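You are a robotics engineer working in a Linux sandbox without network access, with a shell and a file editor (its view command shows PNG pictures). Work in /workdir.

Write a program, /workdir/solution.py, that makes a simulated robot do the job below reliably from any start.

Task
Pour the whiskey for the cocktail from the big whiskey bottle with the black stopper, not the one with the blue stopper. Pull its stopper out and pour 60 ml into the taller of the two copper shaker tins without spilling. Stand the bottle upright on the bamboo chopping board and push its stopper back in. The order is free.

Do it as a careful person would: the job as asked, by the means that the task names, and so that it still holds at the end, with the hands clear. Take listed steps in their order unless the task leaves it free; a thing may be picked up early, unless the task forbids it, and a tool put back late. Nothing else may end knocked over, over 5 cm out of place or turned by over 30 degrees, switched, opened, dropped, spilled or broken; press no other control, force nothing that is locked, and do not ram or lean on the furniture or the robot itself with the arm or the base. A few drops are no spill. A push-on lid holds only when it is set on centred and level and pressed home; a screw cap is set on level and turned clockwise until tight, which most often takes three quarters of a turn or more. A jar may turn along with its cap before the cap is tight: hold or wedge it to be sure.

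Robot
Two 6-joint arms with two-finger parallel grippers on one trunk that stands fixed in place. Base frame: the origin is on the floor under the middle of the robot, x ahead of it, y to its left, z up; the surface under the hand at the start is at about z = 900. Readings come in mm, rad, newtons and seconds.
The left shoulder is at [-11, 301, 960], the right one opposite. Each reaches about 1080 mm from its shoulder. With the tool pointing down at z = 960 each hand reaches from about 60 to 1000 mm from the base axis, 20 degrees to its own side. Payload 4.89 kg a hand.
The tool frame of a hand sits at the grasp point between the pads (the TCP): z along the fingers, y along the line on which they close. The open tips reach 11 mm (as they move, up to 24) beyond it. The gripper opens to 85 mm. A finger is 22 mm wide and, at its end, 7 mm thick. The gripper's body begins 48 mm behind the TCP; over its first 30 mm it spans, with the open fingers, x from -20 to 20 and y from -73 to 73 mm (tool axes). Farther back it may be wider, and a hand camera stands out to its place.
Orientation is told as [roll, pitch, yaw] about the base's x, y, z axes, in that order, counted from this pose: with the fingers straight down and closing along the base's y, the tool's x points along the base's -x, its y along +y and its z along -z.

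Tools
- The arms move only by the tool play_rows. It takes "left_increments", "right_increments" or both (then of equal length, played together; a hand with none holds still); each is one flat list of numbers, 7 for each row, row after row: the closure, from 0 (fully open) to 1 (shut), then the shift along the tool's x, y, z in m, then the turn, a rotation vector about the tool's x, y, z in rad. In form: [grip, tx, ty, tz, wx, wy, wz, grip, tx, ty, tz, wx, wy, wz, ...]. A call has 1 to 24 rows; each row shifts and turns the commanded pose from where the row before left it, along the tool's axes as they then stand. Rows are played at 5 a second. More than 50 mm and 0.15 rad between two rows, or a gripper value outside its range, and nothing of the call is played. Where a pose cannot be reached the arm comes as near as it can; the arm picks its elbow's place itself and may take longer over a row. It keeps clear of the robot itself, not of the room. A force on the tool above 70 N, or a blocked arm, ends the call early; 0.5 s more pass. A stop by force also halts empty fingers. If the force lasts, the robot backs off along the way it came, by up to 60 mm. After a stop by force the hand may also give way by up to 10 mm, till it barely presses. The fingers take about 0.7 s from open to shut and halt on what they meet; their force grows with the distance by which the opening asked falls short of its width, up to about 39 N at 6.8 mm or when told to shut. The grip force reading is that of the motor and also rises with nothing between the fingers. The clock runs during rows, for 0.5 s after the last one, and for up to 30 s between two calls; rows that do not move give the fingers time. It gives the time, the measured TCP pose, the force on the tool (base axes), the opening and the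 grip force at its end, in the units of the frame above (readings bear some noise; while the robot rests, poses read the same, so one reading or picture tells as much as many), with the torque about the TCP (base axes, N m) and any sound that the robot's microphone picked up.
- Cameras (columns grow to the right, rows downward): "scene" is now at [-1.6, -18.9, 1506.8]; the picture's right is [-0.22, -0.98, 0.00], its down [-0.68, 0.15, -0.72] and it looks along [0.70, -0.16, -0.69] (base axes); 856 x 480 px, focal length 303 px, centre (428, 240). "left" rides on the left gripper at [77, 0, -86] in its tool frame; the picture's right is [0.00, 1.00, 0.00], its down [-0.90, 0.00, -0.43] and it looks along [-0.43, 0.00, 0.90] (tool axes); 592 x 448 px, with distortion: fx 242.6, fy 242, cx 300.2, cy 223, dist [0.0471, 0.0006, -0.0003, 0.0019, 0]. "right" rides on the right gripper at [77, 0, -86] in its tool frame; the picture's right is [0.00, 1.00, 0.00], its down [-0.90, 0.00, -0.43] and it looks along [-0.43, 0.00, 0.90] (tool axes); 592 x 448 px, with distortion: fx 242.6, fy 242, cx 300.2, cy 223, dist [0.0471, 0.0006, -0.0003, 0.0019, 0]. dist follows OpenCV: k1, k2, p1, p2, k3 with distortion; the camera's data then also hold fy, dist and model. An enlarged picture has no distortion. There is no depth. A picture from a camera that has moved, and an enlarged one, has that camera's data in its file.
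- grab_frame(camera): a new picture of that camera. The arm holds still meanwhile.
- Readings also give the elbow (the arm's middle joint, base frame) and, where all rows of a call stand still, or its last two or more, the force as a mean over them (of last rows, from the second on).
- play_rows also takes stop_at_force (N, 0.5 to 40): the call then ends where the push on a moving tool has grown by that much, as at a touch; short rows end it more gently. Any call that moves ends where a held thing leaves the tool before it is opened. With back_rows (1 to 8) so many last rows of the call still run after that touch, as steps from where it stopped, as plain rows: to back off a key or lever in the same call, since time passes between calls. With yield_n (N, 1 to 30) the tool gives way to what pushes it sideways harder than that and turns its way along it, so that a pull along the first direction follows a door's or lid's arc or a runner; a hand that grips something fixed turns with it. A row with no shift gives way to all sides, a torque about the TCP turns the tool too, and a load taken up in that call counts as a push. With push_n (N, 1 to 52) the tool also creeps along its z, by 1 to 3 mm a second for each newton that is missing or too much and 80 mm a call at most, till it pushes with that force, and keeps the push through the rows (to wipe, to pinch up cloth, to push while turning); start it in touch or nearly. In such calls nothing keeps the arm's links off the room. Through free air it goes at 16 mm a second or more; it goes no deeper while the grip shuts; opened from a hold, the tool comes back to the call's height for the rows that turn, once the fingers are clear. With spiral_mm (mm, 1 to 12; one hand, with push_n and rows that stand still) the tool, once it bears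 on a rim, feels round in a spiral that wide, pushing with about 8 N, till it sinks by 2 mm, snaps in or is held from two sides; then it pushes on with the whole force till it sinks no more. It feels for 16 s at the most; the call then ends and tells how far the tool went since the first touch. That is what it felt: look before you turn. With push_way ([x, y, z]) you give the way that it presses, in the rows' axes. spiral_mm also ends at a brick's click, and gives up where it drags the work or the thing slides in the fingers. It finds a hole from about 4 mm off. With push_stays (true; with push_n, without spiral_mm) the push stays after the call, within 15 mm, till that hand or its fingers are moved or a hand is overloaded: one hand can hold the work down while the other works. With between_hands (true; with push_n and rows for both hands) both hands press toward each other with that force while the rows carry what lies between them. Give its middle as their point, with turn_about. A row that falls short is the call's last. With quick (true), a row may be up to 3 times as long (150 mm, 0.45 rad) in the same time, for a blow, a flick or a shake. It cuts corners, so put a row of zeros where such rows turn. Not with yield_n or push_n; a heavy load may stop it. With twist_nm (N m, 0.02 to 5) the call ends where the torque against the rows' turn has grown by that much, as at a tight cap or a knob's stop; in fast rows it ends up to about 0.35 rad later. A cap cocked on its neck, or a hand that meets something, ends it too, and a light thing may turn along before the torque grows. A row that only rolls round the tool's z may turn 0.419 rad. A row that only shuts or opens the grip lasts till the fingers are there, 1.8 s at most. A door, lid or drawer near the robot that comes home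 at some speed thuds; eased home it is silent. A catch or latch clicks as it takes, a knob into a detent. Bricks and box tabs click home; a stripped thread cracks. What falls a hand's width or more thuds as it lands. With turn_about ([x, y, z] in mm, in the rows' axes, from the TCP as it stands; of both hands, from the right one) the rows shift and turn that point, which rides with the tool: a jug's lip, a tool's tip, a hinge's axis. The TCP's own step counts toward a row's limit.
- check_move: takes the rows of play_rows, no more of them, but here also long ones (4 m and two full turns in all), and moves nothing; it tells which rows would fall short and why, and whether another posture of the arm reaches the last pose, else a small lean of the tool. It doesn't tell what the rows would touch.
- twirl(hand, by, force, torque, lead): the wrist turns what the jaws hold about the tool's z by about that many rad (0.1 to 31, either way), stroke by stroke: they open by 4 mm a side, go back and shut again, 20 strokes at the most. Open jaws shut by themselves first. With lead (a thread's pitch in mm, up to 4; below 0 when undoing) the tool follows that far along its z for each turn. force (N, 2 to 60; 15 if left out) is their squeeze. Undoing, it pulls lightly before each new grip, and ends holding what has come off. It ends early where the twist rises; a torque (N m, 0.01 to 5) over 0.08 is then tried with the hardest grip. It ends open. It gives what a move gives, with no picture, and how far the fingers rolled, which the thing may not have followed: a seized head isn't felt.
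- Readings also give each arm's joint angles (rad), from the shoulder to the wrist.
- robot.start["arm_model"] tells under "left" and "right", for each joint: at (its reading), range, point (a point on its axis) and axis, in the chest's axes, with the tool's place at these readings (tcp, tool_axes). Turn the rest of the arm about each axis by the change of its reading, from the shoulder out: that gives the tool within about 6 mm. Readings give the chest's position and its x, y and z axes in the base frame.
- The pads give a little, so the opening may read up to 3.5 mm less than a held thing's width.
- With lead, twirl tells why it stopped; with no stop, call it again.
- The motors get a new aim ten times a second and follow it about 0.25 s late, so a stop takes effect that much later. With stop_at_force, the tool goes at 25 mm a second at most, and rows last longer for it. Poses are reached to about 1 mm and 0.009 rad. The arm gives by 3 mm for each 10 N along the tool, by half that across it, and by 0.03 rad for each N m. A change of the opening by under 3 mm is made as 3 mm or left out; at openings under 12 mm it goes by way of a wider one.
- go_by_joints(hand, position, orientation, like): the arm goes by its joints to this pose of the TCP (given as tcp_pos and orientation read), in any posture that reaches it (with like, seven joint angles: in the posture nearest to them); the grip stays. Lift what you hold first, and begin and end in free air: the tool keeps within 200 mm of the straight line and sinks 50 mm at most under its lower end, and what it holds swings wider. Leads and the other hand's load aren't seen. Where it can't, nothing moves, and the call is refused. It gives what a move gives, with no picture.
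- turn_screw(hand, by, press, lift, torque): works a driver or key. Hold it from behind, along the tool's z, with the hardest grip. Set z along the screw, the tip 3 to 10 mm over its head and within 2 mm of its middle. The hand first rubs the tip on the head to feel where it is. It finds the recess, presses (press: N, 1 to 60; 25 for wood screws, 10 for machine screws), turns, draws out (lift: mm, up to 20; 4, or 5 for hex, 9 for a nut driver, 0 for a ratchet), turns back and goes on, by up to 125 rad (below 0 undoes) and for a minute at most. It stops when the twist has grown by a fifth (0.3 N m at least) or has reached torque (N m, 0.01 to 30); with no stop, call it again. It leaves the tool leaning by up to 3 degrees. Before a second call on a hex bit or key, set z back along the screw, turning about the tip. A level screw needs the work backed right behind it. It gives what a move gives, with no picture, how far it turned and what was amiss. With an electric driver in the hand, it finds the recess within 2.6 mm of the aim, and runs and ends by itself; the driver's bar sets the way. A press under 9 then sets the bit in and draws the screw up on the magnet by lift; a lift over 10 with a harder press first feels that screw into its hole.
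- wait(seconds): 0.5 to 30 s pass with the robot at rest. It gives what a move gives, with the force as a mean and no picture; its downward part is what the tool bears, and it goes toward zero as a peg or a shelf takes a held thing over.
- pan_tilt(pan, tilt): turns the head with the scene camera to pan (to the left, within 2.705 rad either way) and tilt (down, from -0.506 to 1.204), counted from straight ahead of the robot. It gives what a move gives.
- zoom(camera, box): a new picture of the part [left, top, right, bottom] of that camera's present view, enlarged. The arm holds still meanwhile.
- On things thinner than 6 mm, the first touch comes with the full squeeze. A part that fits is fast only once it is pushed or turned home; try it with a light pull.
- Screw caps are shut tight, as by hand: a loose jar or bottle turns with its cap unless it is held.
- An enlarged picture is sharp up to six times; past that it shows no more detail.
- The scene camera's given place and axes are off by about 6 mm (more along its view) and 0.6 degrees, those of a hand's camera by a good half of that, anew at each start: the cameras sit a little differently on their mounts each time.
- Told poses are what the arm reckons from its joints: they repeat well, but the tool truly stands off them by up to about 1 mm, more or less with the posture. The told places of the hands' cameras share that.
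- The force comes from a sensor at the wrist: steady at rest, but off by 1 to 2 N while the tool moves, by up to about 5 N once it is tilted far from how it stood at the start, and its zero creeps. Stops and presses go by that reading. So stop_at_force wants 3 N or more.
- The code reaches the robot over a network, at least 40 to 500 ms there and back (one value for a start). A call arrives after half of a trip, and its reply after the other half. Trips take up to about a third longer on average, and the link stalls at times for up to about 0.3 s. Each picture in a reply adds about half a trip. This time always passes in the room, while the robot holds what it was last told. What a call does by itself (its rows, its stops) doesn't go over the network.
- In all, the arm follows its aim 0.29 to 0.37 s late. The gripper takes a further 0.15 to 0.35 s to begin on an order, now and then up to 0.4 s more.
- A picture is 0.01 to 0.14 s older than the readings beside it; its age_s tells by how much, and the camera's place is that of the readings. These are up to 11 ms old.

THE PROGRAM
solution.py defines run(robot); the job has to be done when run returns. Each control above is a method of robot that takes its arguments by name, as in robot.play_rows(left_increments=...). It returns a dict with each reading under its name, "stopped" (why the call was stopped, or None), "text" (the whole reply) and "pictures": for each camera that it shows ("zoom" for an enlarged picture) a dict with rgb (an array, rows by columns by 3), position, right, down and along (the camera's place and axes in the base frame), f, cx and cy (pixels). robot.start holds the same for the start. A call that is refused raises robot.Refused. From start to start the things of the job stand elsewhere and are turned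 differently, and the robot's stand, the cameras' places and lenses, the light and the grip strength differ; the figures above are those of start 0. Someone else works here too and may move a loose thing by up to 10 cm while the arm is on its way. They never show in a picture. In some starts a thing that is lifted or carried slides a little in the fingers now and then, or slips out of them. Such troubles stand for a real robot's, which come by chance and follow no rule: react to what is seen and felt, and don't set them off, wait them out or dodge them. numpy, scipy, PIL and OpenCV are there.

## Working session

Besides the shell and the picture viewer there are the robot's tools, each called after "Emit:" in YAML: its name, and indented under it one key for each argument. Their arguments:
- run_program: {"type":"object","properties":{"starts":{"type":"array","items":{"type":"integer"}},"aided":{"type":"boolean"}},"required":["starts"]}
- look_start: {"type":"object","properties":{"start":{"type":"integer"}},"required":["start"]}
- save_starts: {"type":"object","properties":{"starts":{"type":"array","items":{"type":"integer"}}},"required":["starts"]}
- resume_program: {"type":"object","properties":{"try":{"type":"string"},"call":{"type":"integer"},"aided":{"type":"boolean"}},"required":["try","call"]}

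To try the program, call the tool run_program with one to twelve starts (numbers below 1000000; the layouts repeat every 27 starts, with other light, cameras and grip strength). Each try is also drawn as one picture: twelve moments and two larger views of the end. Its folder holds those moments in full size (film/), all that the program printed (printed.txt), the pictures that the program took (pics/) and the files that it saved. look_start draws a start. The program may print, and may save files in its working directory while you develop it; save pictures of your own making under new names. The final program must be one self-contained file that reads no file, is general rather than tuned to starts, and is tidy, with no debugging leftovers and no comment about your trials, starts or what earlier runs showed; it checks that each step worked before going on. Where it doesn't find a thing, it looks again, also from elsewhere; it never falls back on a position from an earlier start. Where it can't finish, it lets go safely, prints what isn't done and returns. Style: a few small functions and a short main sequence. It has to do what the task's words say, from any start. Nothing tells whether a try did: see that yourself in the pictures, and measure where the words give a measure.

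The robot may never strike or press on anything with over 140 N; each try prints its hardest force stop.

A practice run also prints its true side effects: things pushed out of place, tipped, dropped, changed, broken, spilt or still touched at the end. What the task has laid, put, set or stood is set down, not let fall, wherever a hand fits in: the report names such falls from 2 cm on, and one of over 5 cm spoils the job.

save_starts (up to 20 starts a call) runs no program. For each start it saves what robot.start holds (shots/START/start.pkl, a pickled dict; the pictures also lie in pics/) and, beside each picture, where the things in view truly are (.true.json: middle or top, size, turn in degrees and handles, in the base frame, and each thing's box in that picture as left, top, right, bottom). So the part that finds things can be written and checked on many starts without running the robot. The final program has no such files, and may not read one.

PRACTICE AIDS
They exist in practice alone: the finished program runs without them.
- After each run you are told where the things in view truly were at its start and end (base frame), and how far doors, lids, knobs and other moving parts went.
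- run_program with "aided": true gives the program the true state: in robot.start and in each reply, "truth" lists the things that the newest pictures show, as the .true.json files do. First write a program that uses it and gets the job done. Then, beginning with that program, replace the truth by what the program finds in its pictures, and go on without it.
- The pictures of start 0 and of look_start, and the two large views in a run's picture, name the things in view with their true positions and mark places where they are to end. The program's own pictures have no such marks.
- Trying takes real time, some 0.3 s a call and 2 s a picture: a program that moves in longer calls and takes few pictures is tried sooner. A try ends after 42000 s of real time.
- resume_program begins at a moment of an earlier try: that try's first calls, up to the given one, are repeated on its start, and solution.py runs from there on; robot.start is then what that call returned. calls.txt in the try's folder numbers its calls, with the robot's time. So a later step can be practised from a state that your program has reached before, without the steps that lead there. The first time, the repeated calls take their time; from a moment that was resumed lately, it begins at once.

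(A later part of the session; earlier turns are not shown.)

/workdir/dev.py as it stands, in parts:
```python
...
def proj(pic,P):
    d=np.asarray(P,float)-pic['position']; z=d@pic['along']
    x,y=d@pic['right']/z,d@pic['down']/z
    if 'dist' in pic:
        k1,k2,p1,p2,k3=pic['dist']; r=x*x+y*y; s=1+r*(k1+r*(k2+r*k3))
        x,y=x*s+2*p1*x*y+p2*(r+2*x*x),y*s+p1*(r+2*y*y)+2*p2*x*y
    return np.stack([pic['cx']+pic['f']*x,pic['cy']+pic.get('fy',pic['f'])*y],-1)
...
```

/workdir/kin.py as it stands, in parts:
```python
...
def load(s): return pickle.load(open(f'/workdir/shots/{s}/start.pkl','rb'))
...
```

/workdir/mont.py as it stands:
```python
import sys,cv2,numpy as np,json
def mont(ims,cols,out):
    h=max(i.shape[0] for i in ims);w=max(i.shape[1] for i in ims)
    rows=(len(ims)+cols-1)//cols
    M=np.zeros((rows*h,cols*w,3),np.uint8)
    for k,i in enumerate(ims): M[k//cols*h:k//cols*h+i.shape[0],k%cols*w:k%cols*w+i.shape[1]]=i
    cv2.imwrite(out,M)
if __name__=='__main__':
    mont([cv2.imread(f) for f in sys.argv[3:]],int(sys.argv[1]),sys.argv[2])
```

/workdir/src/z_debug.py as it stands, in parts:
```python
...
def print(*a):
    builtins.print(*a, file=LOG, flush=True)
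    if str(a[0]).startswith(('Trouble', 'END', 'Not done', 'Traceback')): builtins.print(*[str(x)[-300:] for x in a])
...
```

Emit:
run_program:
  starts: [10,12,14,15,16,17,18,19,20,21,22,23]
  aided: true

```text
start 10: the program ran to its end; ended at 231 s after 115 calls; force stops 0; side effects: none; picture: runs/014_start10/film.png
truly, at the start (base frame, mm): rye whiskey bottle middle [846.0, -5.0, 1029.0], turned 66.0 degrees; large copper shaker tin middle [459.0, -274.0, 988.0], turned -137.0 degrees; chopping board top [578.0, 142.0, 918.0], turned 88.0 degrees; bitters cap middle [620.0, -146.0, 1062.0], turned 112.0 degrees; bitters bottle middle [620.0, -146.0, 984.0], turned 112.0 degrees; torn orange end middle [532.0, -67.0, 917.0], turned 90.0 degrees; part-peeled orange middle [591.0, 187.0, 955.0], turned 90.0 degrees; half-lifted orange peel middle [618.0, 163.0, 968.0], turned 90.0 degrees
truly, at the end (base frame, mm): rye whiskey bottle middle [490.0, 63.0, 1047.0], turned 100.0 degrees; large copper shaker tin middle [459.0, -274.0, 988.0], turned -137.0 degrees; chopping board top [578.0, 142.0, 918.0], turned 88.0 degrees; cork stopper middle [490.0, 63.0, 1176.0], turned 107.0 degrees; part-peeled orange middle [591.0, 187.0, 955.0], turned 90.0 degrees; half-lifted orange peel middle [618.0, 163.0, 968.0], turned 90.0 degrees; bamboo chopping board middle [578.0, 142.0, 909.0], turned 88.0 degrees; orange peel middle [651.0, 151.0, 923.0]; torn orange end middle [532.0, -67.0, 917.0], turned 90.0 degrees; bitters cap middle [620.0, -146.0, 1062.0], turned 112.0 degrees; bitters bottle middle [620.0, -146.0, 984.0], turned 112.0 degrees; small copper shaker tin middle [475.0, -565.0, 964.0], turned 90.0 degrees;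 tall copper jigger middle [600.0, -515.0, 961.0], turned 90.0 degrees; black muddler middle [590.0, -625.0, 1004.0], turned 90.0 degrees
truly, parts that move: syrup pump slides from 0 (shut) to 13 (open) mm: -0 at the start, -0 to -0 on the way, -0 at the end
END poured 3.0 heard snap ([490.0, 63.0, 1176.0], 0)

start 12: the program ran to its end; ended at 334 s after 163 calls; force stops 0; side effects: whiskey rye/cap tipped; picture: runs/014_start12/film.png
truly, at the start (base frame, mm): rye whiskey bottle middle [827.0, -10.0, 1029.0], turned -129.0 degrees; large copper shaker tin middle [449.0, -295.0, 988.0], turned -104.0 degrees; chopping board top [578.0, 93.0, 918.0], turned 88.0 degrees; bitters cap middle [620.0, -195.0, 1062.0], turned 112.0 degrees; part-peeled orange middle [591.0, 138.0, 955.0], turned 90.0 degrees; half-lifted orange peel middle [618.0, 113.0, 968.0], turned 90.0 degrees; bamboo chopping board middle [578.0, 93.0, 909.0], turned 88.0 degrees
truly, at the end (base frame, mm): rye whiskey bottle middle [490.0, -10.0, 1047.0], turned -95.0 degrees; large copper shaker tin middle [449.0, -295.0, 988.0], turned -104.0 degrees; chopping board top [578.0, 93.0, 918.0], turned 88.0 degrees; part-peeled orange middle [591.0, 137.0, 955.0], turned 90.0 degrees; half-lifted orange peel middle [618.0, 113.0, 968.0], turned 90.0 degrees; bamboo chopping board middle [578.0, 93.0, 909.0], turned 88.0 degrees; small copper shaker tin middle [475.0, -615.0, 964.0], turned 90.0 degrees; bitters cap middle [620.0, -195.0, 1062.0], turned 112.0 degrees; tall copper jigger middle [600.0, -565.0, 961.0], turned 90.0 degrees
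truly, parts that move: syrup pump slides from 0 (shut) to 13 (open) mm: -0 at the start, -0 to -0 on the way, -0 at the end
solution.py:344: RuntimeWarning: invalid value encountered in divide
  solid = ramp((np.abs(colour - wall) / wall).max(-1), 0.08, 0.25)
Trouble: the stopper did not snap home
Trouble: the bottle's neck is not to be seen
Trouble: the bottle's neck is not to be seen
Trouble: the bottle's neck is not to be seen
END poured -2.9 heard thud ([481.0, -138.0, 915.0], 63)

start 14: the program ran to its end; ended at 332 s after 154 calls; force stops 0; side effects: none; picture: runs/014_start14/film.png
truly, at the start (base frame, mm): rye whiskey bottle middle [723.0, -96.0, 1029.0], turned 7.0 degrees; large copper shaker tin middle [413.0, -244.0, 988.0], turned 22.0 degrees; chopping board top [478.0, 93.0, 918.0], turned 88.0 degrees; bitters cap middle [520.0, -195.0, 1062.0], turned 112.0 degrees; half-lifted orange peel middle [518.0, 113.0, 968.0], turned 90.0 degrees; part-peeled orange middle [491.0, 137.0, 955.0], turned 90.0 degrees; bamboo chopping board middle [478.0, 93.0, 909.0], turned 88.0 degrees; orange peel middle [551.0, 102.0, 923.0]; cork stopper middle [704.0, -258.0, 1158.0], turned 142.0 degrees; bitters bottle middle [520.0, -195.0, 984.0], turned 112.0 degrees; cork stopper middle [723.0, -96.0, 1158.0], turned 7.0 degrees; torn orange end middle [432.0, -117.0, 917.0], turned 90.0 degrees
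truly, at the end (base frame, mm): rye whiskey bottle middle [491.0, 7.0, 1047.0], turned -45.0 degrees; large copper shaker tin middle [413.0, -244.0, 988.0], turned 22.0 degrees; cork stopper middle [491.0, 7.0, 1176.0], turned -45.0 degrees; half-lifted orange peel middle [518.0, 113.0, 968.0], turned 90.0 degrees; part-peeled orange middle [491.0, 138.0, 955.0], turned 90.0 degrees; bamboo chopping board middle [478.0, 93.0, 909.0], turned 88.0 degrees; orange peel middle [551.0, 102.0, 923.0]; torn orange end middle [432.0, -117.0, 917.0], turned 90.0 degrees; bitters cap middle [520.0, -195.0, 1062.0], turned 112.0 degrees; bitters bottle middle [520.0, -195.0, 984.0], turned 112.0 degrees; cork stopper middle [704.0, -258.0, 1158.0], turned 142.0 degrees; tall copper jigger middle [500.0, -565.0, 961.0], turned 90.0 degrees; black muddler middle [490.0, -675.0, 1004.0], turned 90.0 degrees
truly, parts that move: syrup pump slides from 0 (shut) to 13 (open) mm: -0 at the start, -0 to -0 on the way, -0 at the end
solution.py:344: RuntimeWarning: invalid value encountered in divide
  solid = ramp((np.abs(colour - wall) / wall).max(-1), 0.08, 0.25)
Trouble: the cork did not find the mouth
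Trouble: the cork did not find the mouth
END poured 0.1 heard snap ([491.0, 7.0, 1176.0], 0)

start 15: the program ran to its end; ended at 443 s after 173 calls; force stops 0; side effects: whiskey rye/cap is still touched; picture: runs/014_start15/film.png
truly, at the start (base frame, mm): rye whiskey bottle middle [650.0, -89.0, 1029.0], turned 129.0 degrees; large copper shaker tin middle [422.0, -133.0, 988.0], turned -46.0 degrees; chopping board top [528.0, 192.0, 918.0], turned 88.0 degrees; cork stopper middle [650.0, -89.0, 1158.0], turned 129.0 degrees; bitters cap middle [570.0, -96.0, 1062.0], turned 112.0 degrees; cork stopper middle [754.0, -159.0, 1158.0], turned 142.0 degrees; bitters bottle middle [570.0, -96.0, 984.0], turned 112.0 degrees; gilt glass mug middle [586.0, -294.0, 946.0], turned 18.0 degrees; gilt rocks glass middle [435.0, -400.0, 946.0], turned 110.0 degrees; tall copper jigger middle [550.0, -465.0, 961.0], turned 90.0 degrees; torn orange end middle [482.0, -17.0, 917.0], turned 90.0 degrees; small copper shaker tin middle [425.0, -515.0, 964.0], turned 90.0 degrees; half-lifted orange peel middle [568.0, 213.0, 968.0], turned 90.0 degrees; part-peeled orange middle [541.0, 237.0, 955.0], turned 90.0 degrees
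truly, at the end (base frame, mm): rye whiskey bottle middle [494.0, 107.0, 1047.0], turned 119.0 degrees; large copper shaker tin middle [422.0, -133.0, 988.0], turned -46.0 degrees; cork stopper middle [480.0, -470.0, 1363.0], turned 171.0 degrees; part-peeled orange middle [541.0, 237.0, 955.0], turned 90.0 degrees; half-lifted orange peel middle [568.0, 213.0, 968.0], turned 90.0 degrees; bamboo chopping board middle [528.0, 192.0, 909.0], turned 88.0 degrees; orange peel middle [601.0, 201.0, 923.0]; torn orange end middle [482.0, -17.0, 917.0], turned 90.0 degrees; bitters cap middle [570.0, -96.0, 1062.0], turned 112.0 degrees; bitters bottle middle [570.0, -96.0, 984.0], turned 112.0 degrees; black muddler middle [540.0, -575.0, 1004.0], turned 90.0 degrees; small copper shaker tin middle [425.0, -515.0, 964.0], turned 90.0 degrees; tall copper jigger middle [550.0, -465.0, 961.0], turned 90.0 degrees
solution.py:344: RuntimeWarning: invalid value encountered in divide
  solid = ramp((np.abs(colour - wall) / wall).max(-1), 0.08, 0.25)
Trouble: the cork did not find the mouth
Trouble: the cork did not find the mouth
Trouble: the cork did not find the mouth
Trouble: the cork did not find the mouth
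END poured 2.9 heard  ([480.0, -470.0, 1363.0], 5)

start 16: the program ran to its end; ended at 52 s after 38 calls; force stops 0; side effects: whiskey rye is still touched; picture: runs/014_start16/film.png
truly, at the start (base frame, mm): rye whiskey bottle middle [794.0, -12.0, 1029.0], turned 6.0 degrees; large copper shaker tin middle [456.0, -272.0, 988.0], turned 95.0 degrees; chopping board top [528.0, 143.0, 918.0], turned 88.0 degrees; bitters cap middle [570.0, -145.0, 1062.0], turned 112.0 degrees; cork stopper middle [754.0, -208.0, 1158.0], turned 142.0 degrees; bitters bottle middle [570.0, -145.0, 984.0], turned 112.0 degrees; half-lifted orange peel middle [568.0, 163.0, 968.0], turned 90.0 degrees; part-peeled orange middle [541.0, 187.0, 955.0], turned 90.0 degrees; gilt glass mug middle [587.0, -344.0, 946.0], turned 18.0 degrees; bamboo chopping board middle [528.0, 143.0, 909.0], turned 88.0 degrees; gilt rocks glass middle [435.0, -450.0, 946.0], turned 110.0 degrees; torn orange end middle [482.0, -67.0, 917.0], turned 90.0 degrees; orange peel middle [601.0, 152.0, 923.0]; tall copper jigger middle [550.0, -515.0, 961.0], turned 90.0 degrees
truly, at the end (base frame, mm): rye whiskey bottle middle [494.0, 42.0, 1444.0], turned -49.0 degrees; large copper shaker tin middle [456.0, -272.0, 988.0], turned 95.0 degrees; chopping board top [528.0, 143.0, 918.0], turned 88.0 degrees; cork stopper middle [493.0, 43.0, 1573.0], turned -49.0 degrees; tall copper jigger middle [550.0, -515.0, 961.0], turned 90.0 degrees; black muddler middle [540.0, -625.0, 1004.0], turned 90.0 degrees; small copper shaker tin middle [425.0, -565.0, 964.0], turned 90.0 degrees; cork stopper middle [754.0, -208.0, 1158.0], turned 142.0 degrees
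truly, parts that move: syrup pump slides from 0 (shut) to 13 (open) mm: -0 at the start, -0 to -0 on the way, -0 at the end
Trouble: the left hand did not get through (out of reach)
speed)
    ~~~~~~~~~~~~~~~^^^^^^^^^^^^^^^^^^^^^^^^^^^^^^^^^^^^^^^^^^^^^^^^^^^^^^^^^^^^^^^^^^^^^^^
  File "solution.py", line 125, in move
    raise Trouble(f"the {self.side} hand did not get through ({stopped or 'out of reach'})")
<run_path>.Trouble: the left hand did not get through (out of reach)

END poured 0.0 heard  ([493.0, 43.0, 1573.0], 1)

start 17: the program ran to its end; ended at 307 s after 181 calls; force stops 0; side effects: whiskey rye/cap is still touched; picture: runs/014_start17/film.png
truly, at the start (base frame, mm): rye whiskey bottle middle [939.0, -155.0, 1029.0], turned 131.0 degrees; large copper shaker tin middle [490.0, -234.0, 988.0], turned 159.0 degrees; chopping board top [578.0, 142.0, 918.0], turned 88.0 degrees; bitters cap middle [620.0, -146.0, 1062.0], turned 112.0 degrees; bitters bottle middle [620.0, -146.0, 984.0], turned 112.0 degrees; part-peeled orange middle [591.0, 187.0, 955.0], turned 90.0 degrees; half-lifted orange peel middle [618.0, 163.0, 968.0], turned 90.0 degrees; cork stopper middle [804.0, -209.0, 1158.0], turned 142.0 degrees; gilt rocks glass middle [485.0, -450.0, 946.0], turned 110.0 degrees; torn orange end middle [532.0, -67.0, 917.0], turned 90.0 degrees; gilt glass mug middle [636.0, -344.0, 946.0], turned 18.0 degrees; bamboo chopping board middle [578.0, 142.0, 909.0], turned 88.0 degrees
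truly, at the end (base frame, mm): rye whiskey bottle middle [517.0, 50.0, 1047.0], turned 120.0 degrees; large copper shaker tin middle [490.0, -234.0, 988.0], turned 159.0 degrees; chopping board top [578.0, 142.0, 918.0], turned 88.0 degrees; cork stopper middle [470.0, -470.0, 1361.0], turned 179.0 degrees; part-peeled orange middle [591.0, 187.0, 955.0], turned 90.0 degrees; bamboo chopping board middle [578.0, 142.0, 909.0], turned 88.0 degrees; half-lifted orange peel middle [618.0, 163.0, 968.0], turned 90.0 degrees; orange peel middle [651.0, 152.0, 923.0]; torn orange end middle [532.0, -67.0, 917.0], turned 90.0 degrees; bitters cap middle [620.0, -146.0, 1062.0], turned 112.0 degrees; bitters bottle middle [620.0, -146.0, 984.0], turned 112.0 degrees; small copper shaker tin middle [475.0, -565.0, 964.0], turned 90.0 degrees; tall copper jigger middle [600.0, -515.0, 961.0], turned 90.0 degrees; black muddler middle [590.0, -625.0, 1004.0], turned 90.0 degrees
truly, parts that move: syrup pump slides from 0 (shut) to 13 (open) mm: -0 at the start, -0 to -0 on the way, -0 at the end
solution.py:344: RuntimeWarning: invalid value encountered in divide
  solid = ramp((np.abs(colour - wall) / wall).max(-1), 0.08, 0.25)
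Trouble: the stopper is not to be seen between the fingers
Trouble: the stopper is not to be seen between the fingers
Trouble: the stopper is not to be seen between the fingers
Trouble: the stopper is not to be seen between the fingers
END poured -0.6 heard  ([470.0, -470.0, 1361.0], 0)

start 18: the program ran to its end; ended at 485 s after 197 calls; force stops 0; side effects: whiskey rye/cap is still touched; picture: runs/014_start18/film.png
truly, at the start (base frame, mm): rye whiskey bottle middle [600.0, -89.0, 1029.0], turned 129.0 degrees; large copper shaker tin middle [368.0, -189.0, 988.0], turned 37.0 degrees; chopping board top [478.0, 192.0, 918.0], turned 88.0 degrees; cork stopper middle [600.0, -89.0, 1158.0], turned 129.0 degrees; bitters cap middle [520.0, -96.0, 1062.0], turned 112.0 degrees; half-lifted orange peel middle [518.0, 213.0, 968.0], turned 90.0 degrees; part-peeled orange middle [491.0, 237.0, 955.0], turned 90.0 degrees; bamboo chopping board middle [478.0, 192.0, 909.0], turned 88.0 degrees; torn orange end middle [432.0, -17.0, 917.0], turned 90.0 degrees; orange peel middle [551.0, 201.0, 923.0]; cork stopper middle [704.0, -159.0, 1158.0], turned 142.0 degrees; bitters bottle middle [520.0, -96.0, 984.0], turned 112.0 degrees
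truly, at the end (base frame, mm): rye whiskey bottle middle [496.0, 112.0, 1047.0], turned 166.0 degrees; large copper shaker tin middle [368.0, -189.0, 988.0], turned 37.0 degrees; cork stopper middle [465.0, -471.0, 1361.0], turned -171.0 degrees; bamboo chopping board middle [478.0, 193.0, 909.0], turned 88.0 degrees; half-lifted orange peel middle [518.0, 213.0, 968.0], turned 90.0 degrees; part-peeled orange middle [491.0, 237.0, 955.0], turned 90.0 degrees; torn orange end middle [432.0, -17.0, 917.0], turned 90.0 degrees; orange peel middle [551.0, 202.0, 923.0]; bitters cap middle [520.0, -96.0, 1062.0], turned 112.0 degrees; bitters bottle middle [520.0, -96.0, 984.0], turned 112.0 degrees; black muddler middle [490.0, -575.0, 1004.0], turned 90.0 degrees; tall copper jigger middle [500.0, -465.0, 961.0], turned 90.0 degrees; wheat whiskey bottle middle [704.0, -159.0, 1029.0], turned 142.0 degrees; small copper shaker tin middle [375.0, -515.0, 964.0], turned 90.0 degrees; cork stopper middle [704.0, -159.0, 1158.0], turned 142.0 degrees
truly, parts that move: syrup pump slides from 0 (shut) to 13 (open) mm: -0 at the start, -0 to -0 on the way, -0 at the end
solution.py:344: RuntimeWarning: invalid value encountered in divide
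  solid = ramp((np.abs(colour - wall) / wall).max(-1), 0.08, 0.25)
Trouble: the cork did not find the mouth
Trouble: the cork did not find the mouth
Trouble: the cork did not find the mouth
Trouble: the cork did not find the mouth
END poured 13.6 heard  ([465.0, -471.0, 1361.0], 5)

start 19: the program ran to its end; ended at 359 s after 168 calls; force stops 0; side effects: whiskey rye/cap is still touched; picture: runs/014_start19/film.png
truly, at the start (base frame, mm): rye whiskey bottle middle [650.0, -139.0, 1029.0], turned 129.0 degrees; large copper shaker tin middle [437.0, -232.0, 988.0], turned 127.0 degrees; chopping board top [528.0, 142.0, 918.0], turned 88.0 degrees; cork stopper middle [650.0, -139.0, 1158.0], turned 129.0 degrees; bitters cap middle [570.0, -146.0, 1062.0], turned 112.0 degrees; half-lifted orange peel middle [568.0, 163.0, 968.0], turned 90.0 degrees; part-peeled orange middle [541.0, 187.0, 955.0], turned 90.0 degrees; torn orange end middle [482.0, -67.0, 917.0], turned 90.0 degrees; bamboo chopping board middle [528.0, 142.0, 909.0], turned 88.0 degrees
truly, at the end (base frame, mm): rye whiskey bottle middle [487.0, 40.0, 1047.0], turned 120.0 degrees; large copper shaker tin middle [437.0, -232.0, 988.0], turned 127.0 degrees; cork stopper middle [471.0, -469.0, 1358.0], turned 178.0 degrees; part-peeled orange middle [541.0, 187.0, 955.0], turned 90.0 degrees; bamboo chopping board middle [528.0, 142.0, 909.0], turned 88.0 degrees; half-lifted orange peel middle [568.0, 163.0, 968.0], turned 90.0 degrees; orange peel middle [601.0, 152.0, 923.0]; torn orange end middle [482.0, -67.0, 917.0], turned 90.0 degrees; bitters cap middle [570.0, -146.0, 1062.0], turned 112.0 degrees; bitters bottle middle [570.0, -146.0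, 984.0], turned 112.0 degrees; tall copper jigger middle [550.0, -515.0, 961.0], turned 90.0 degrees; black muddler middle [540.0, -625.0, 1004.0], turned 90.0 degrees; small copper shaker tin middle [425.0, -565.0, 964.0], turned 90.0 degrees; cork stopper middle [754.0, -209.0, 1158.0], turned 142.0 degrees; gilt rocks glass middle [435.0, -450.0, 946.0], turned 110.0 degrees
truly, parts that move: syrup pump slides from 0 (shut) to 13 (open) mm: -0 at the start, -0 to -0 on the way, -0 at the end
solution.py:344: RuntimeWarning: invalid value encountered in divide
  solid = ramp((np.abs(colour - wall) / wall).max(-1), 0.08, 0.25)
Trouble: the cork did not find the mouth
Trouble: the cork did not find the mouth
Trouble: the stopper is not to be seen between the fingers
Trouble: the cork did not find the mouth
END poured 1.3 heard  ([471.0, -469.0, 1358.0], 22)

start 20: the program ran to its end; ended at 215 s after 113 calls; force stops 0; side effects: none; picture: runs/014_start20/film.png
truly, at the start (base frame, mm): rye whiskey bottle middle [650.0, -89.0, 1029.0], turned 129.0 degrees; large copper shaker tin middle [450.0, -154.0, 988.0], turned -141.0 degrees; chopping board top [528.0, 193.0, 918.0], turned 88.0 degrees; bitters cap middle [570.0, -95.0, 1062.0], turned 112.0 degrees; cork stopper middle [650.0, -89.0, 1158.0], turned 129.0 degrees; half-lifted orange peel middle [568.0, 213.0, 968.0], turned 90.0 degrees; part-peeled orange middle [541.0, 237.0, 955.0], turned 90.0 degrees; bamboo chopping board middle [528.0, 193.0, 909.0], turned 88.0 degrees; torn orange end middle [482.0, -17.0, 917.0], turned 90.0 degrees; orange peel middle [601.0, 202.0, 923.0]; bitters bottle middle [570.0, -95.0, 984.0], turned 112.0 degrees
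truly, at the end (base frame, mm): rye whiskey bottle middle [489.0, 91.0, 1047.0], turned 120.0 degrees; large copper shaker tin middle [450.0, -154.0, 988.0], turned -141.0 degrees; cork stopper middle [489.0, 91.0, 1176.0], turned 111.0 degrees; part-peeled orange middle [541.0, 237.0, 955.0], turned 90.0 degrees; half-lifted orange peel middle [568.0, 213.0, 968.0], turned 90.0 degrees; bamboo chopping board middle [528.0, 193.0, 909.0], turned 88.0 degrees; orange peel middle [601.0, 202.0, 923.0]; torn orange end middle [482.0, -17.0, 917.0], turned 90.0 degrees; bitters cap middle [570.0, -95.0, 1062.0], turned 112.0 degrees; bitters bottle middle [570.0, -95.0, 984.0], turned 112.0 degrees; black muddler middle [540.0, -575.0, 1004.0], turned 90.0 degrees; small copper shaker tin middle [425.0, -515.0, 964.0], turned 90.0 degrees; tall copper jigger middle [550.0, -465.0, 961.0], turned 90.0 degrees
solution.py:344: RuntimeWarning: invalid value encountered in divide
  solid = ramp((np.abs(colour - wall) / wall).max(-1), 0.08, 0.25)
END poured 0.6 heard snap ([489.0, 91.0, 1176.0], 0)

start 21: the program ran to its end; ended at 272 s after 125 calls; force stops 0; side effects: none; picture: runs/014_start21/film.png
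truly, at the start (base frame, mm): rye whiskey bottle middle [690.0, -98.0, 1029.0], turned 0.0 degrees; large copper shaker tin middle [459.0, -160.0, 988.0], turned 112.0 degrees; chopping board top [528.0, 143.0, 918.0], turned 88.0 degrees; bitters cap middle [570.0, -145.0, 1062.0], turned 112.0 degrees; cork stopper middle [690.0, -98.0, 1158.0], turned 0.0 degrees; bitters bottle middle [570.0, -145.0, 984.0], turned 112.0 degrees; torn orange end middle [482.0, -67.0, 917.0], turned 90.0 degrees; half-lifted orange peel middle [568.0, 163.0, 968.0], turned 90.0 degrees; part-peeled orange middle [541.0, 187.0, 955.0], turned 90.0 degrees; cork stopper middle [754.0, -208.0, 1158.0], turned 142.0 degrees; bamboo chopping board middle [528.0, 143.0, 909.0], turned 88.0 degrees
truly, at the end (base frame, mm): rye whiskey bottle middle [498.0, 61.0, 1047.0], turned -30.0 degrees; large copper shaker tin middle [459.0, -160.0, 988.0], turned 112.0 degrees; cork stopper middle [498.0, 61.0, 1176.0], turned -24.0 degrees; part-peeled orange middle [541.0, 188.0, 955.0], turned 90.0 degrees; half-lifted orange peel middle [568.0, 163.0, 968.0], turned 90.0 degrees; bamboo chopping board middle [528.0, 143.0, 909.0], turned 88.0 degrees; orange peel middle [601.0, 152.0, 923.0]; torn orange end middle [482.0, -67.0, 917.0], turned 90.0 degrees; bitters cap middle [570.0, -145.0, 1062.0], turned 112.0 degrees; bitters bottle middle [570.0, -145.0, 984.0], turned 112.0 degrees; tall copper jigger middle [550.0, -515.0, 961.0], turned 90.0 degrees; black muddler middle [540.0, -625.0, 1004.0], turned 90.0 degrees; small copper shaker tin middle [425.0, -565.0, 964.0], turned 90.0 degrees; cork stopper middle [754.0, -208.0, 1158.0], turned 142.0 degrees
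truly, parts that move: syrup pump slides from 0 (shut) to 13 (open) mm: -0 at the start, -0 to -0 on the way, -0 at the end
solution.py:344: RuntimeWarning: invalid value encountered in divide
  solid = ramp((np.abs(colour - wall) / wall).max(-1), 0.08, 0.25)
END poured -0.4 heard snap ([498.0, 61.0, 1176.0], 0)

start 22: the program ran to its end; ended at 287 s after 135 calls; force stops 0; side effects: none; picture: runs/014_start22/film.png
truly, at the start (base frame, mm): rye whiskey bottle middle [778.0, 31.0, 1029.0], turned -36.0 degrees; large copper shaker tin middle [458.0, -198.0, 988.0], turned 88.0 degrees; chopping board top [528.0, 192.0, 918.0], turned 88.0 degrees; bitters cap middle [570.0, -96.0, 1062.0], turned 112.0 degrees; bitters bottle middle [570.0, -96.0, 984.0], turned 112.0 degrees; part-peeled orange middle [541.0, 237.0, 955.0], turned 90.0 degrees; half-lifted orange peel middle [568.0, 213.0, 968.0], turned 90.0 degrees; torn orange end middle [482.0, -17.0, 917.0], turned 90.0 degrees; cork stopper middle [754.0, -159.0, 1158.0], turned 142.0 degrees; bamboo chopping board middle [528.0, 192.0, 909.0], turned 88.0 degrees; orange peel middle [601.0, 201.0, 923.0]; cork stopper middle [778.0, 31.0, 1158.0], turned -36.0 degrees
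truly, at the end (base frame, mm): rye whiskey bottle middle [479.0, 119.0, 1047.0], turned -60.0 degrees; large copper shaker tin middle [458.0, -198.0, 988.0], turned 88.0 degrees; cork stopper middle [479.0, 119.0, 1176.0], turned -69.0 degrees; part-peeled orange middle [541.0, 237.0, 955.0], turned 90.0 degrees; half-lifted orange peel middle [568.0, 213.0, 968.0], turned 90.0 degrees; bamboo chopping board middle [528.0, 192.0, 909.0], turned 88.0 degrees; orange peel middle [601.0, 201.0, 923.0]; torn orange end middle [482.0, -17.0, 917.0], turned 90.0 degrees; bitters cap middle [570.0, -96.0, 1062.0], turned 112.0 degrees; bitters bottle middle [570.0, -96.0, 984.0], turned 112.0 degrees; black muddler middle [540.0, -575.0, 1004.0], turned 90.0 degrees; small copper shaker tin middle [425.0, -515.0, 964.0], turned 90.0 degrees; tall copper jigger middle [550.0, -465.0, 961.0], turned 90.0 degrees
Trouble: the cork did not find the mouth
END poured -4.5 heard snap ([479.0, 119.0, 1176.0], 0)

start 23: the program ran to its end; ended at 402 s after 175 calls; force stops 0; side effects: whiskey rye/cap is still touched; picture: runs/014_start23/film.png
truly, at the start (base frame, mm): rye whiskey bottle middle [863.0, -157.0, 1029.0], turned -87.0 degrees; large copper shaker tin middle [422.0, -253.0, 988.0], turned -78.0 degrees; chopping board top [528.0, 143.0, 918.0], turned 88.0 degrees; bitters cap middle [570.0, -145.0, 1062.0], turned 112.0 degrees; half-lifted orange peel middle [568.0, 163.0, 968.0], turned 90.0 degrees; part-peeled orange middle [541.0, 187.0, 955.0], turned 90.0 degrees; bitters bottle middle [570.0, -145.0, 984.0], turned 112.0 degrees; torn orange end middle [482.0, -67.0, 917.0], turned 90.0 degrees; bamboo chopping board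 middle [528.0, 143.0, 909.0], turned 88.0 degrees; cork stopper middle [754.0, -208.0, 1158.0], turned 142.0 degrees; orange peel middle [601.0, 152.0, 923.0]
truly, at the end (base frame, mm): rye whiskey bottle middle [493.0, 56.0, 1047.0], turned -60.0 degrees; large copper shaker tin middle [422.0, -253.0, 988.0], turned -78.0 degrees; cork stopper middle [471.0, -470.0, 1359.0], turned 0.0 degrees; part-peeled orange middle [541.0, 187.0, 955.0], turned 90.0 degrees; half-lifted orange peel middle [568.0, 163.0, 968.0], turned 90.0 degrees; bamboo chopping board middle [528.0, 143.0, 909.0], turned 88.0 degrees; orange peel middle [601.0, 152.0, 923.0]; torn orange end middle [482.0, -67.0, 917.0], turned 90.0 degrees; bitters cap middle [570.0, -145.0, 1062.0], turned 112.0 degrees; bitters bottle middle [570.0, -145.0, 984.0], turned 112.0 degrees; tall copper jigger middle [550.0, -515.0, 961.0], turned 90.0 degrees; black muddler middle [540.0, -625.0, 1004.0], turned 90.0 degrees; small copper shaker tin middle [425.0, -565.0, 964.0], turned 90.0 degrees; cork stopper middle [754.0, -208.0, 1158.0], turned 142.0 degrees
truly, parts that move: syrup pump slides from 0 (shut) to 13 (open) mm: -0 at the start, -0 to -0 on the way, -0 at the end
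solution.py:344: RuntimeWarning: invalid value encountered in divide
  solid = ramp((np.abs(colour - wall) / wall).max(-1), 0.08, 0.25)
Trouble: the cork did not find the mouth
Trouble: the cork did not find the mouth
Trouble: the cork did not find the mouth
Trouble: the cork did not find the mouth
END poured 0.3 heard  ([471.0, -470.0, 1359.0], 15)
```

```bash
cd /workdir; for s in 10 12 14 15 18 19 20 21 22 23; do echo "== $s"; grep -E "measure_cork|spiral|right \[.*touch" runs/014_start$s/log.txt | cut -c1-215 | sed 's/play_rows//; s/array//g' | head -6; done
```

```text
== 10
measure_cork #99-103 t=201.9 ('tip', ([35. ,  0. ,  1.1]), 'middle', ([18.5,  0. ,  1.1]), 'tilt', 0.0, 'true', (([18.5,  0.2,  1.8]), 17))
   #106 t=210.7  {'stop_at_force': 5} right [490.2, 67.9, 1211.8] F [-1.0, 0.0, 1.2] gap 34.5 {'stopped': 'stopped in row 12 touch'}
   #107 t=215.4  {'push_n': 25, 'spiral_mm': 7} right [488.8, 64.8, 1194.3] F [-0.1, 0.2, 1.6] gap 34.5 {'stopped': 'stopped in row 3 (right hand): it sank and bears again, or is held from two sides; the co
== 12
measure_cork #98-102 t=214.1 ('tip', ([ 35. ,   0. , -23.6]), 'middle', ([ 19.1,   0. , -19.4]), 'tilt', 14.8, 'true', (([19.4,  0.2,  1.7]), 18))
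   #105 t=223.7  {'stop_at_force': 5} right [489.8, -22.6, 1212.7] F [0.1, 0.2, 0.2] gap 34.8 {'stopped': 'stopped in row 16 touch'}
   #106 t=231.2  {'push_n': 25, 'spiral_mm': 7} right [490.5, -29.0, 1193.4] F [1.1, -1.2, 0.3] gap 34.8 {'stopped': 'stopped in row 3 (right hand): it sank and bears again, or is held from two sides; the c
== 14
measure_cork #97-101 t=183.8 ('tip', ([ 35. ,   0. , -18.2]), 'middle', ([ 19.1,   0. , -13.9]), 'tilt', 14.8, 'true', (([18.5,  0.3, -2.5]), 18))
   #104 t=193.1  {'stop_at_force': 5} right [501.2, 1.3, 1213.4] F [0.0, -0.1, 0.6] gap 34.7 {'stopped': 'stopped in row 15 touch'}
   #105 t=210.5  {'push_n': 25, 'spiral_mm': 7} right [500.8, -4.7, 1211.4] F [2.4, 1.0, 7.5] gap 34.7 {'the right tool went since the first touch': [-0.6, -6.3, -1.9]}
measure_cork #117-121 t=242.6 ('tip', ([35. ,  0. , -5.8]), 'middle', ([19. ,  0. , -1.6]), 'tilt', 14.3, 'true', (([18. ,  0.3, -3. ]), 24))
   #124 t=252.8  {'stop_at_force': 5} right [491.4, 11.1, 1196.3] F [-0.7, -0.1, 1.3] gap 34.7 {'stopped': 'stopped in row 20 touch'}
   #125 t=270.3  {'push_n': 25, 'spiral_mm': 7} right [490.5, 5.9, 1196.2] F [1.6, 5.9, 6.9] gap 34.7 {'the right tool went since the first touch': [-1.4, -5.5, 0.2]}
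== 15
measure_cork #98-102 t=207.9 ('tip', ([ 35.,   0., -11.]), 'middle', ([19.1,  0. , -6.7]), 'tilt', 14.8, 'true', (([17.9, -0.6,  1.3]), 24))
   #105 t=217.9  {'stop_at_force': 5} right [492.2, 101.9, 1210.0] F [0.0, -0.8, 0.5] gap 34.4 {'stopped': 'stopped in row 16 touch'}
   #106 t=235.5  {'push_n': 25, 'spiral_mm': 7} right [490.5, 106.1, 1209.3] F [-0.1, 1.8, 8.1] gap 34.4 {'the right tool went since the first touch': [-1.7, 4.0, -0.7]}
measure_cork #119-123 t=272.7 ('tip', ([ 35. ,   0. , -12.8]), 'middle', ([19.1,  0. , -8.5]), 'tilt', 14.8, 'true', (([17.4, -0.7,  3. ]), 22))
   #126 t=282.6  {'stop_at_force': 5} right [492.6, 101.5, 1210.1] F [0.4, -0.2, -0.4] gap 34.4 {'stopped': 'stopped in row 16 touch'}
   #127 t=300.2  {'push_n': 25, 'spiral_mm': 7} right [486.0, 97.4, 1210.2] F [5.7, 1.0, 7.6] gap 34.4 {'the right tool went since the first touch': [-6.6, -4.2, 0.3]}
== 18
measure_cork #122-126 t=239.0 ('tip', ([ 35. ,   0. , -15.4]), 'middle', ([ 19.1,   0. , -11.1]), 'tilt', 14.8, 'true', (([18.7, -0.1, -2. ]), 19))
   #129 t=250.6  {'stop_at_force': 5} right [500.5, 105.8, 1213.8] F [-0.4, 0.3, 1.1] gap 34.6 {'stopped': 'stopped in row 15 touch'}
   #130 t=268.3  {'push_n': 25, 'spiral_mm': 7} right [496.2, 102.6, 1213.6] F [4.3, -0.8, 8.5] gap 34.6 {'the right tool went since the first touch': [-4.3, -3.4, -0.3]}
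measure_cork #143-147 t=307.1 ('tip', ([ 35.,   0., -13.]), 'middle', ([19.1,  0. , -8.7]), 'tilt', 14.8, 'true', (([19.7, -0.4, -4.2]), 22))
   #150 t=318.6  {'stop_at_force': 5} right [499.4, 107.2, 1213.3] F [-0.3, 0.0, 0.8] gap 34.6 {'stopped': 'stopped in row 15 touch'}
   #151 t=336.2  {'push_n': 25, 'spiral_mm': 7} right [495.8, 99.6, 1213.8] F [5.5, 4.7, 9.9] gap 34.6 {'the right tool went since the first touch': [-4.1, -7.8, 0.1]}
== 19
measure_cork #97-101 t=175.0 ('tip', ([ 35. ,   0. , -25.7]), 'middle', ([ 19.1,   0. , -21.5]), 'tilt', 14.8, 'true', (([20.4, -0.4,  0.4]), 18))
   #104 t=184.8  {'stop_at_force': 5} right [498.9, 25.4, 1200.7] F [0.6, 0.0, 0.1] gap 34.8 {'stopped': 'stopped in row 23 touch'}
   #105 t=202.1  {'push_n': 25, 'spiral_mm': 7} right [497.0, 27.2, 1195.3] F [2.0, -8.2, 7.9] gap 34.8 {'the right tool went since the first touch': [-1.7, 1.6, -4.1]}
measure_cork #118-122 t=233.9 ('tip', ([ 35. ,   0. , -24.5]), 'middle', ([ 19.1,   0. , -20.2]), 'tilt', 14.8, 'true', (([19.4,  0.2,  0.4]), 20))
   #125 t=242.6  {'stop_at_force': 5} right [494.9, 27.5, 1212.7] F [-1.1, 0.9, 2.7] gap 34.8 {'stopped': 'stopped in row 16 touch'}
   #126 t=259.9  {'push_n': 25, 'spiral_mm': 7} right [495.7, 20.8, 1210.9] F [3.3, 0.7, 5.5] gap 34.8 {'the right tool went since the first touch': [1.0, -6.7, -1.7]}
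== 20
measure_cork #97-101 t=180.7 ('tip', ([35. ,  0. ,  1.7]), 'middle', ([18.5,  0. ,  1.1]), 'tilt', -2.0, 'true', (([17.3, -0.1,  0.2]), 23))
   #104 t=189.1  {'stop_at_force': 5} right [485.7, 90.3, 1210.7] F [-0.4, -0.2, 2.8] gap 34.3 {'stopped': 'stopped in row 13 touch'}
   #105 t=200.2  {'push_n': 25, 'spiral_mm': 7} right [489.3, 91.0, 1193.4] F [-0.7, 0.9, 1.0] gap 34.3 {'stopped': 'stopped in row 3 (right hand): it sank and bears again, or is held from two sides; the co
== 21
measure_cork #104-108 t=221.4 ('tip', ([35. ,  0. , -8.9]), 'middle', ([19.1,  0. , -4.6]), 'tilt', 14.8, 'true', (([20.1,  0.8, -3.2]), 21))
   #111 t=232.1  {'stop_at_force': 5} right [496.3, 61.4, 1212.3] F [-0.1, -0.4, -0.4] gap 34.4 {'stopped': 'stopped in row 15 touch'}
   #112 t=241.0  {'push_n': 25, 'spiral_mm': 7} right [494.4, 63.8, 1200.2] F [-0.3, -1.0, -0.6] gap 34.4 {'stopped': 'stopped in row 3 (right hand): it sank and bears again, or is held from two sides; the 
   #117 t=254.0  {'stop_at_force': 5} right [498.2, 62.1, 1216.7] F [-0.3, -0.1, 1.1] gap 0.0 {'stopped': 'stopped in row 17 touch'}
== 22
measure_cork #98-102 t=190.7 ('tip', ([35. ,  0. , -0.9]), 'middle', ([18.5,  0. , -1.2]), 'tilt', -1.0, 'true', (([17.6, -0.1, -0.8]), 18))
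   #105 t=201.1  {'stop_at_force': 5} right [478.5, 116.7, 1195.7] F [0.0, 1.1, 1.6] gap 34.4 {'stopped': 'stopped in row 23 touch'}
   #106 t=218.6  {'push_n': 25, 'spiral_mm': 7} right [474.0, 114.1, 1195.8] F [6.0, 3.2, 7.4] gap 34.4 {'the right tool went since the first touch': [-4.6, -2.8, 0.6]}
measure_cork #119-123 t=252.9 ('tip', ([35. ,  0. , -0.4]), 'middle', ([18.5,  0. , -0.8]), 'tilt', -1.5, 'true', (([18.3, -0.7, -0.9]), 23))
   #126 t=261.4  {'stop_at_force': 5} right [478.1, 115.7, 1210.6] F [-1.1, 0.0, 1.0] gap 34.4 {'stopped': 'stopped in row 13 touch'}
   #127 t=271.2  {'push_n': 25, 'spiral_mm': 7} right [479.5, 117.8, 1193.3] F [-0.4, -0.2, 0.2] gap 34.4 {'stopped': 'stopped in row 3 (right hand): it sank and bears again, or is held from two sides; the 
== 23
measure_cork #100-104 t=189.3 ('tip', ([ 35. ,   0. , -17.6]), 'middle', ([ 19.1,   0. , -13.3]), 'tilt', 14.8, 'true', (([20.3,  0.4,  0.6]), 18))
   #107 t=198.0  {'stop_at_force': 5} right [489.3, 47.5, 1214.3] F [-0.5, -0.4, -0.1] gap 34.9 {'stopped': 'stopped in row 16 touch'}
   #108 t=215.4  {'push_n': 25, 'spiral_mm': 7} right [486.0, 52.1, 1212.8] F [-2.7, -0.1, 7.8] gap 34.9 {'the right tool went since the first touch': [-3.4, 4.8, -1.5]}
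measure_cork #121-125 t=247.8 ('tip', ([ 35. ,   0. , -15.8]), 'middle', ([ 19.1,   0. , -11.5]), 'tilt', 14.8, 'true', (([20.1,  0.4,  0.8]), 22))
   #128 t=256.3  {'stop_at_force': 5} right [494.2, 49.4, 1212.7] F [-0.6, 0.1, -0.3] gap 34.9 {'stopped': 'stopped in row 15 touch'}
   #129 t=273.7  {'push_n': 25, 'spiral_mm': 7} right [487.5, 51.0, 1212.7] F [-1.8, -1.7, 9.2] gap 34.9 {'the right tool went since the first touch': [-6.7, 1.7, -0.2]}
```

```bash
cd /workdir && grep -v outline runs/014_start16/log.txt | cut -c1-330 | head -20; grep -E "read_bottle|in left|outline" runs/014_start18/log.txt | cut -c1-200 | tail -14
```

```text
survey #1-5 t=7.3 ('err', array([-14.,   4.]), [array([ 745., -203.,  900.]), array([ 560., -137.,  900.])])
plan_neck_grip #6-7 t=9.6 (-45, 30)
sight_bottle #8-10 t=13.6 (22.7, 'err', array([ 6.6, -5.6]), ([794.0, -12.0, 1029.0], 6.0, 0))
sight_bottle #11-13 t=16.4 (2.5, 'err', array([ 5. , -3.6]), ([794.0, -12.0, 1029.0], 6.0, 0))
   #15 t=21.4 play_rows {'stop_at_force': 6} left [797.1, -14.8, 1133.9] F [-0.8, -2.0, 0.4] gap 70.4 {}
   shut left 29.2 [-1.2 -2.1  0.6]
   #21 t=30.7 in left [ 48.5   0.5 -93. ] tilt 0 yaw 6.0 gap 29.2
measure_turn #19-27 t=42.6 (49.0, 'true', 51.0)
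choose_place #27-34 t=44.4 (array([515.,  51., 918.]), -50, -99.0)
   #35 t=47.4 play_rows {} left [492.8, 39.0, 1546.5] F [-0.6, -2.1, -11.2] gap 28.8 {'left hand out of reach, approached as far as the arm can': 'row 5 (row 5: joint 3 at its end (1 is at the shoulder); short by 23.0 mm and 0.017 rad)'}
Trouble: the left hand did not get through (out of reach)
   #38 t=51.5 play_rows {} left [492.1, 39.0, 1548.9] F [-0.8, -1.8, -11.0] gap 28.8 {'left hand out of reach, approached as far as the arm can': 'row 1 (row 1: joint 3 at its end (1 is at the shoulder); short by 7.0 mm and 0.0 rad)'}
Traceback (most recent call last):
  File "solution.py", line 854, in run
    step(scene)
    ~~~~^^^^^^^
  File "solution.py", line 902, in g
    n0 = SPY[0].n; out = f(*a, **k)
                         ~^^^^^^^^^
  File "solution.py", line 646, in draw_stopper
   #21 t=37.7 in left [ 52.7  -0.2 -91.8] tilt 0 yaw 128.0 gap 28.9
read_bottle #86-91 t=160.5 ('ullage', 104.86, 'seen-nominal', array([  0. , -15.7,  -4.7]), 'tilt', -5.14, 'F', array([ 2.8, -0.5, -9.8]))
      outline [-57.8  46.3] 104.1
read_bottle #102-107 t=192.3 ('ullage', 107.76, 'seen-nominal', array([ 1.5, -6. , -5.9]), 'tilt', -0.34, 'F', array([  2.5,  -1. , -10.1]))
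   #124 t=233.0 in left [10.2  0.8 30.4] tilt 1 yaw 165.0 gap 57.4
   #187 t=437.6 in left [ 9.3  0.5 33.1] tilt 0 yaw 166.0 gap 56.6
```

```bash
cd /workdir && cat > ready.py <<'EOF'
from dev import *
import os,re
def ready_sets(pat='runs/014_*'):
    out=[]
    for d in sorted(glob.glob(pat)):
        for f in sorted(glob.glob(d+'/ready*.npy')):
            at,hold=np.load(f); b=at@hold; c=(b@[0,0,125,1])[:3]
            best=None
            for z in sorted(glob.glob(d+'/pics/*_zoom.json')):
                j=json.load(open(z)); p={k:(np.array(v) if isinstance(v,list) else v) for k,v in j.items()}
                if abs(p['position'][0])<120 and p['along'][2]<-0.5:
                    uv=proj(p,c)
                    if abs(uv[0]-428)<40 and abs(uv[1]-240)<40 and abs(p['f']*230/np.linalg.norm(c-p['position'])-480)<60: best=z
            out.append((d,best[:-5] if best else None,at,hold))
    return out
if __name__=='__main__':
    ims=[]
    for d,z,at,hold in ready_sets():
        print(d,z,[l.strip()[:60] for l in open(d+'/log.txt') if l.startswith('ready')])
        if z: ims.append(cv2.resize(cv2.imread(z+'.png'),None,fx=.66,fy=.66,interpolation=cv2.INTER_AREA))
    mont(ims,3,'/tmp/m.png')
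EOF
python3 ready.py
```

```text
runs/014_start10 runs/014_start10/pics/096_zoom ["ready [464.0, -131.0, 1063.0] 69 92.0 {'name': 'rye whiskey "]
runs/014_start12 runs/014_start12/pics/095_zoom ["ready [447.0, -152.0, 1057.0] 69 -89.0 {'name': 'rye whiskey"]
runs/014_start14 runs/014_start14/pics/092_zoom ["ready [413.0, -106.0, 1073.0] 68 -89.0 {'name': 'rye whiskey"]
runs/014_start15 runs/014_start15/pics/094_zoom ["ready [426.0, 1.0, 1066.0] 68 89.0 {'name': 'rye whiskey bot"]
runs/014_start17 runs/014_start17/pics/118_zoom ["ready [488.0, -104.0, 1073.0] 67 87.0 {'name': 'rye whiskey "]
runs/014_start18 runs/014_start18/pics/121_zoom ["ready [368.0, -49.0, 1061.0] 69 88.0 {'name': 'rye whiskey b"]
runs/014_start19 runs/014_start19/pics/092_zoom ["ready [439.0, -98.0, 1072.0] 68 88.0 {'name': 'rye whiskey b"]
runs/014_start20 runs/014_start20/pics/092_zoom ["ready [458.0, -19.0, 1068.0] 69 92.0 {'name': 'rye whiskey b"]
runs/014_start21 runs/014_start21/pics/100_zoom ["ready [454.0, -25.0, 1071.0] 68 -91.0 {'name': 'rye whiskey "]
runs/014_start22 runs/014_start22/pics/093_zoom ["ready [457.0, -49.0, 1067.0] 69 -90.0 {'name': 'rye whiskey "]
runs/014_start23 runs/014_start23/pics/096_zoom ["ready [426.0, -120.0, 1071.0] 68 -90.0 {'name': 'rye whiskey"]
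```

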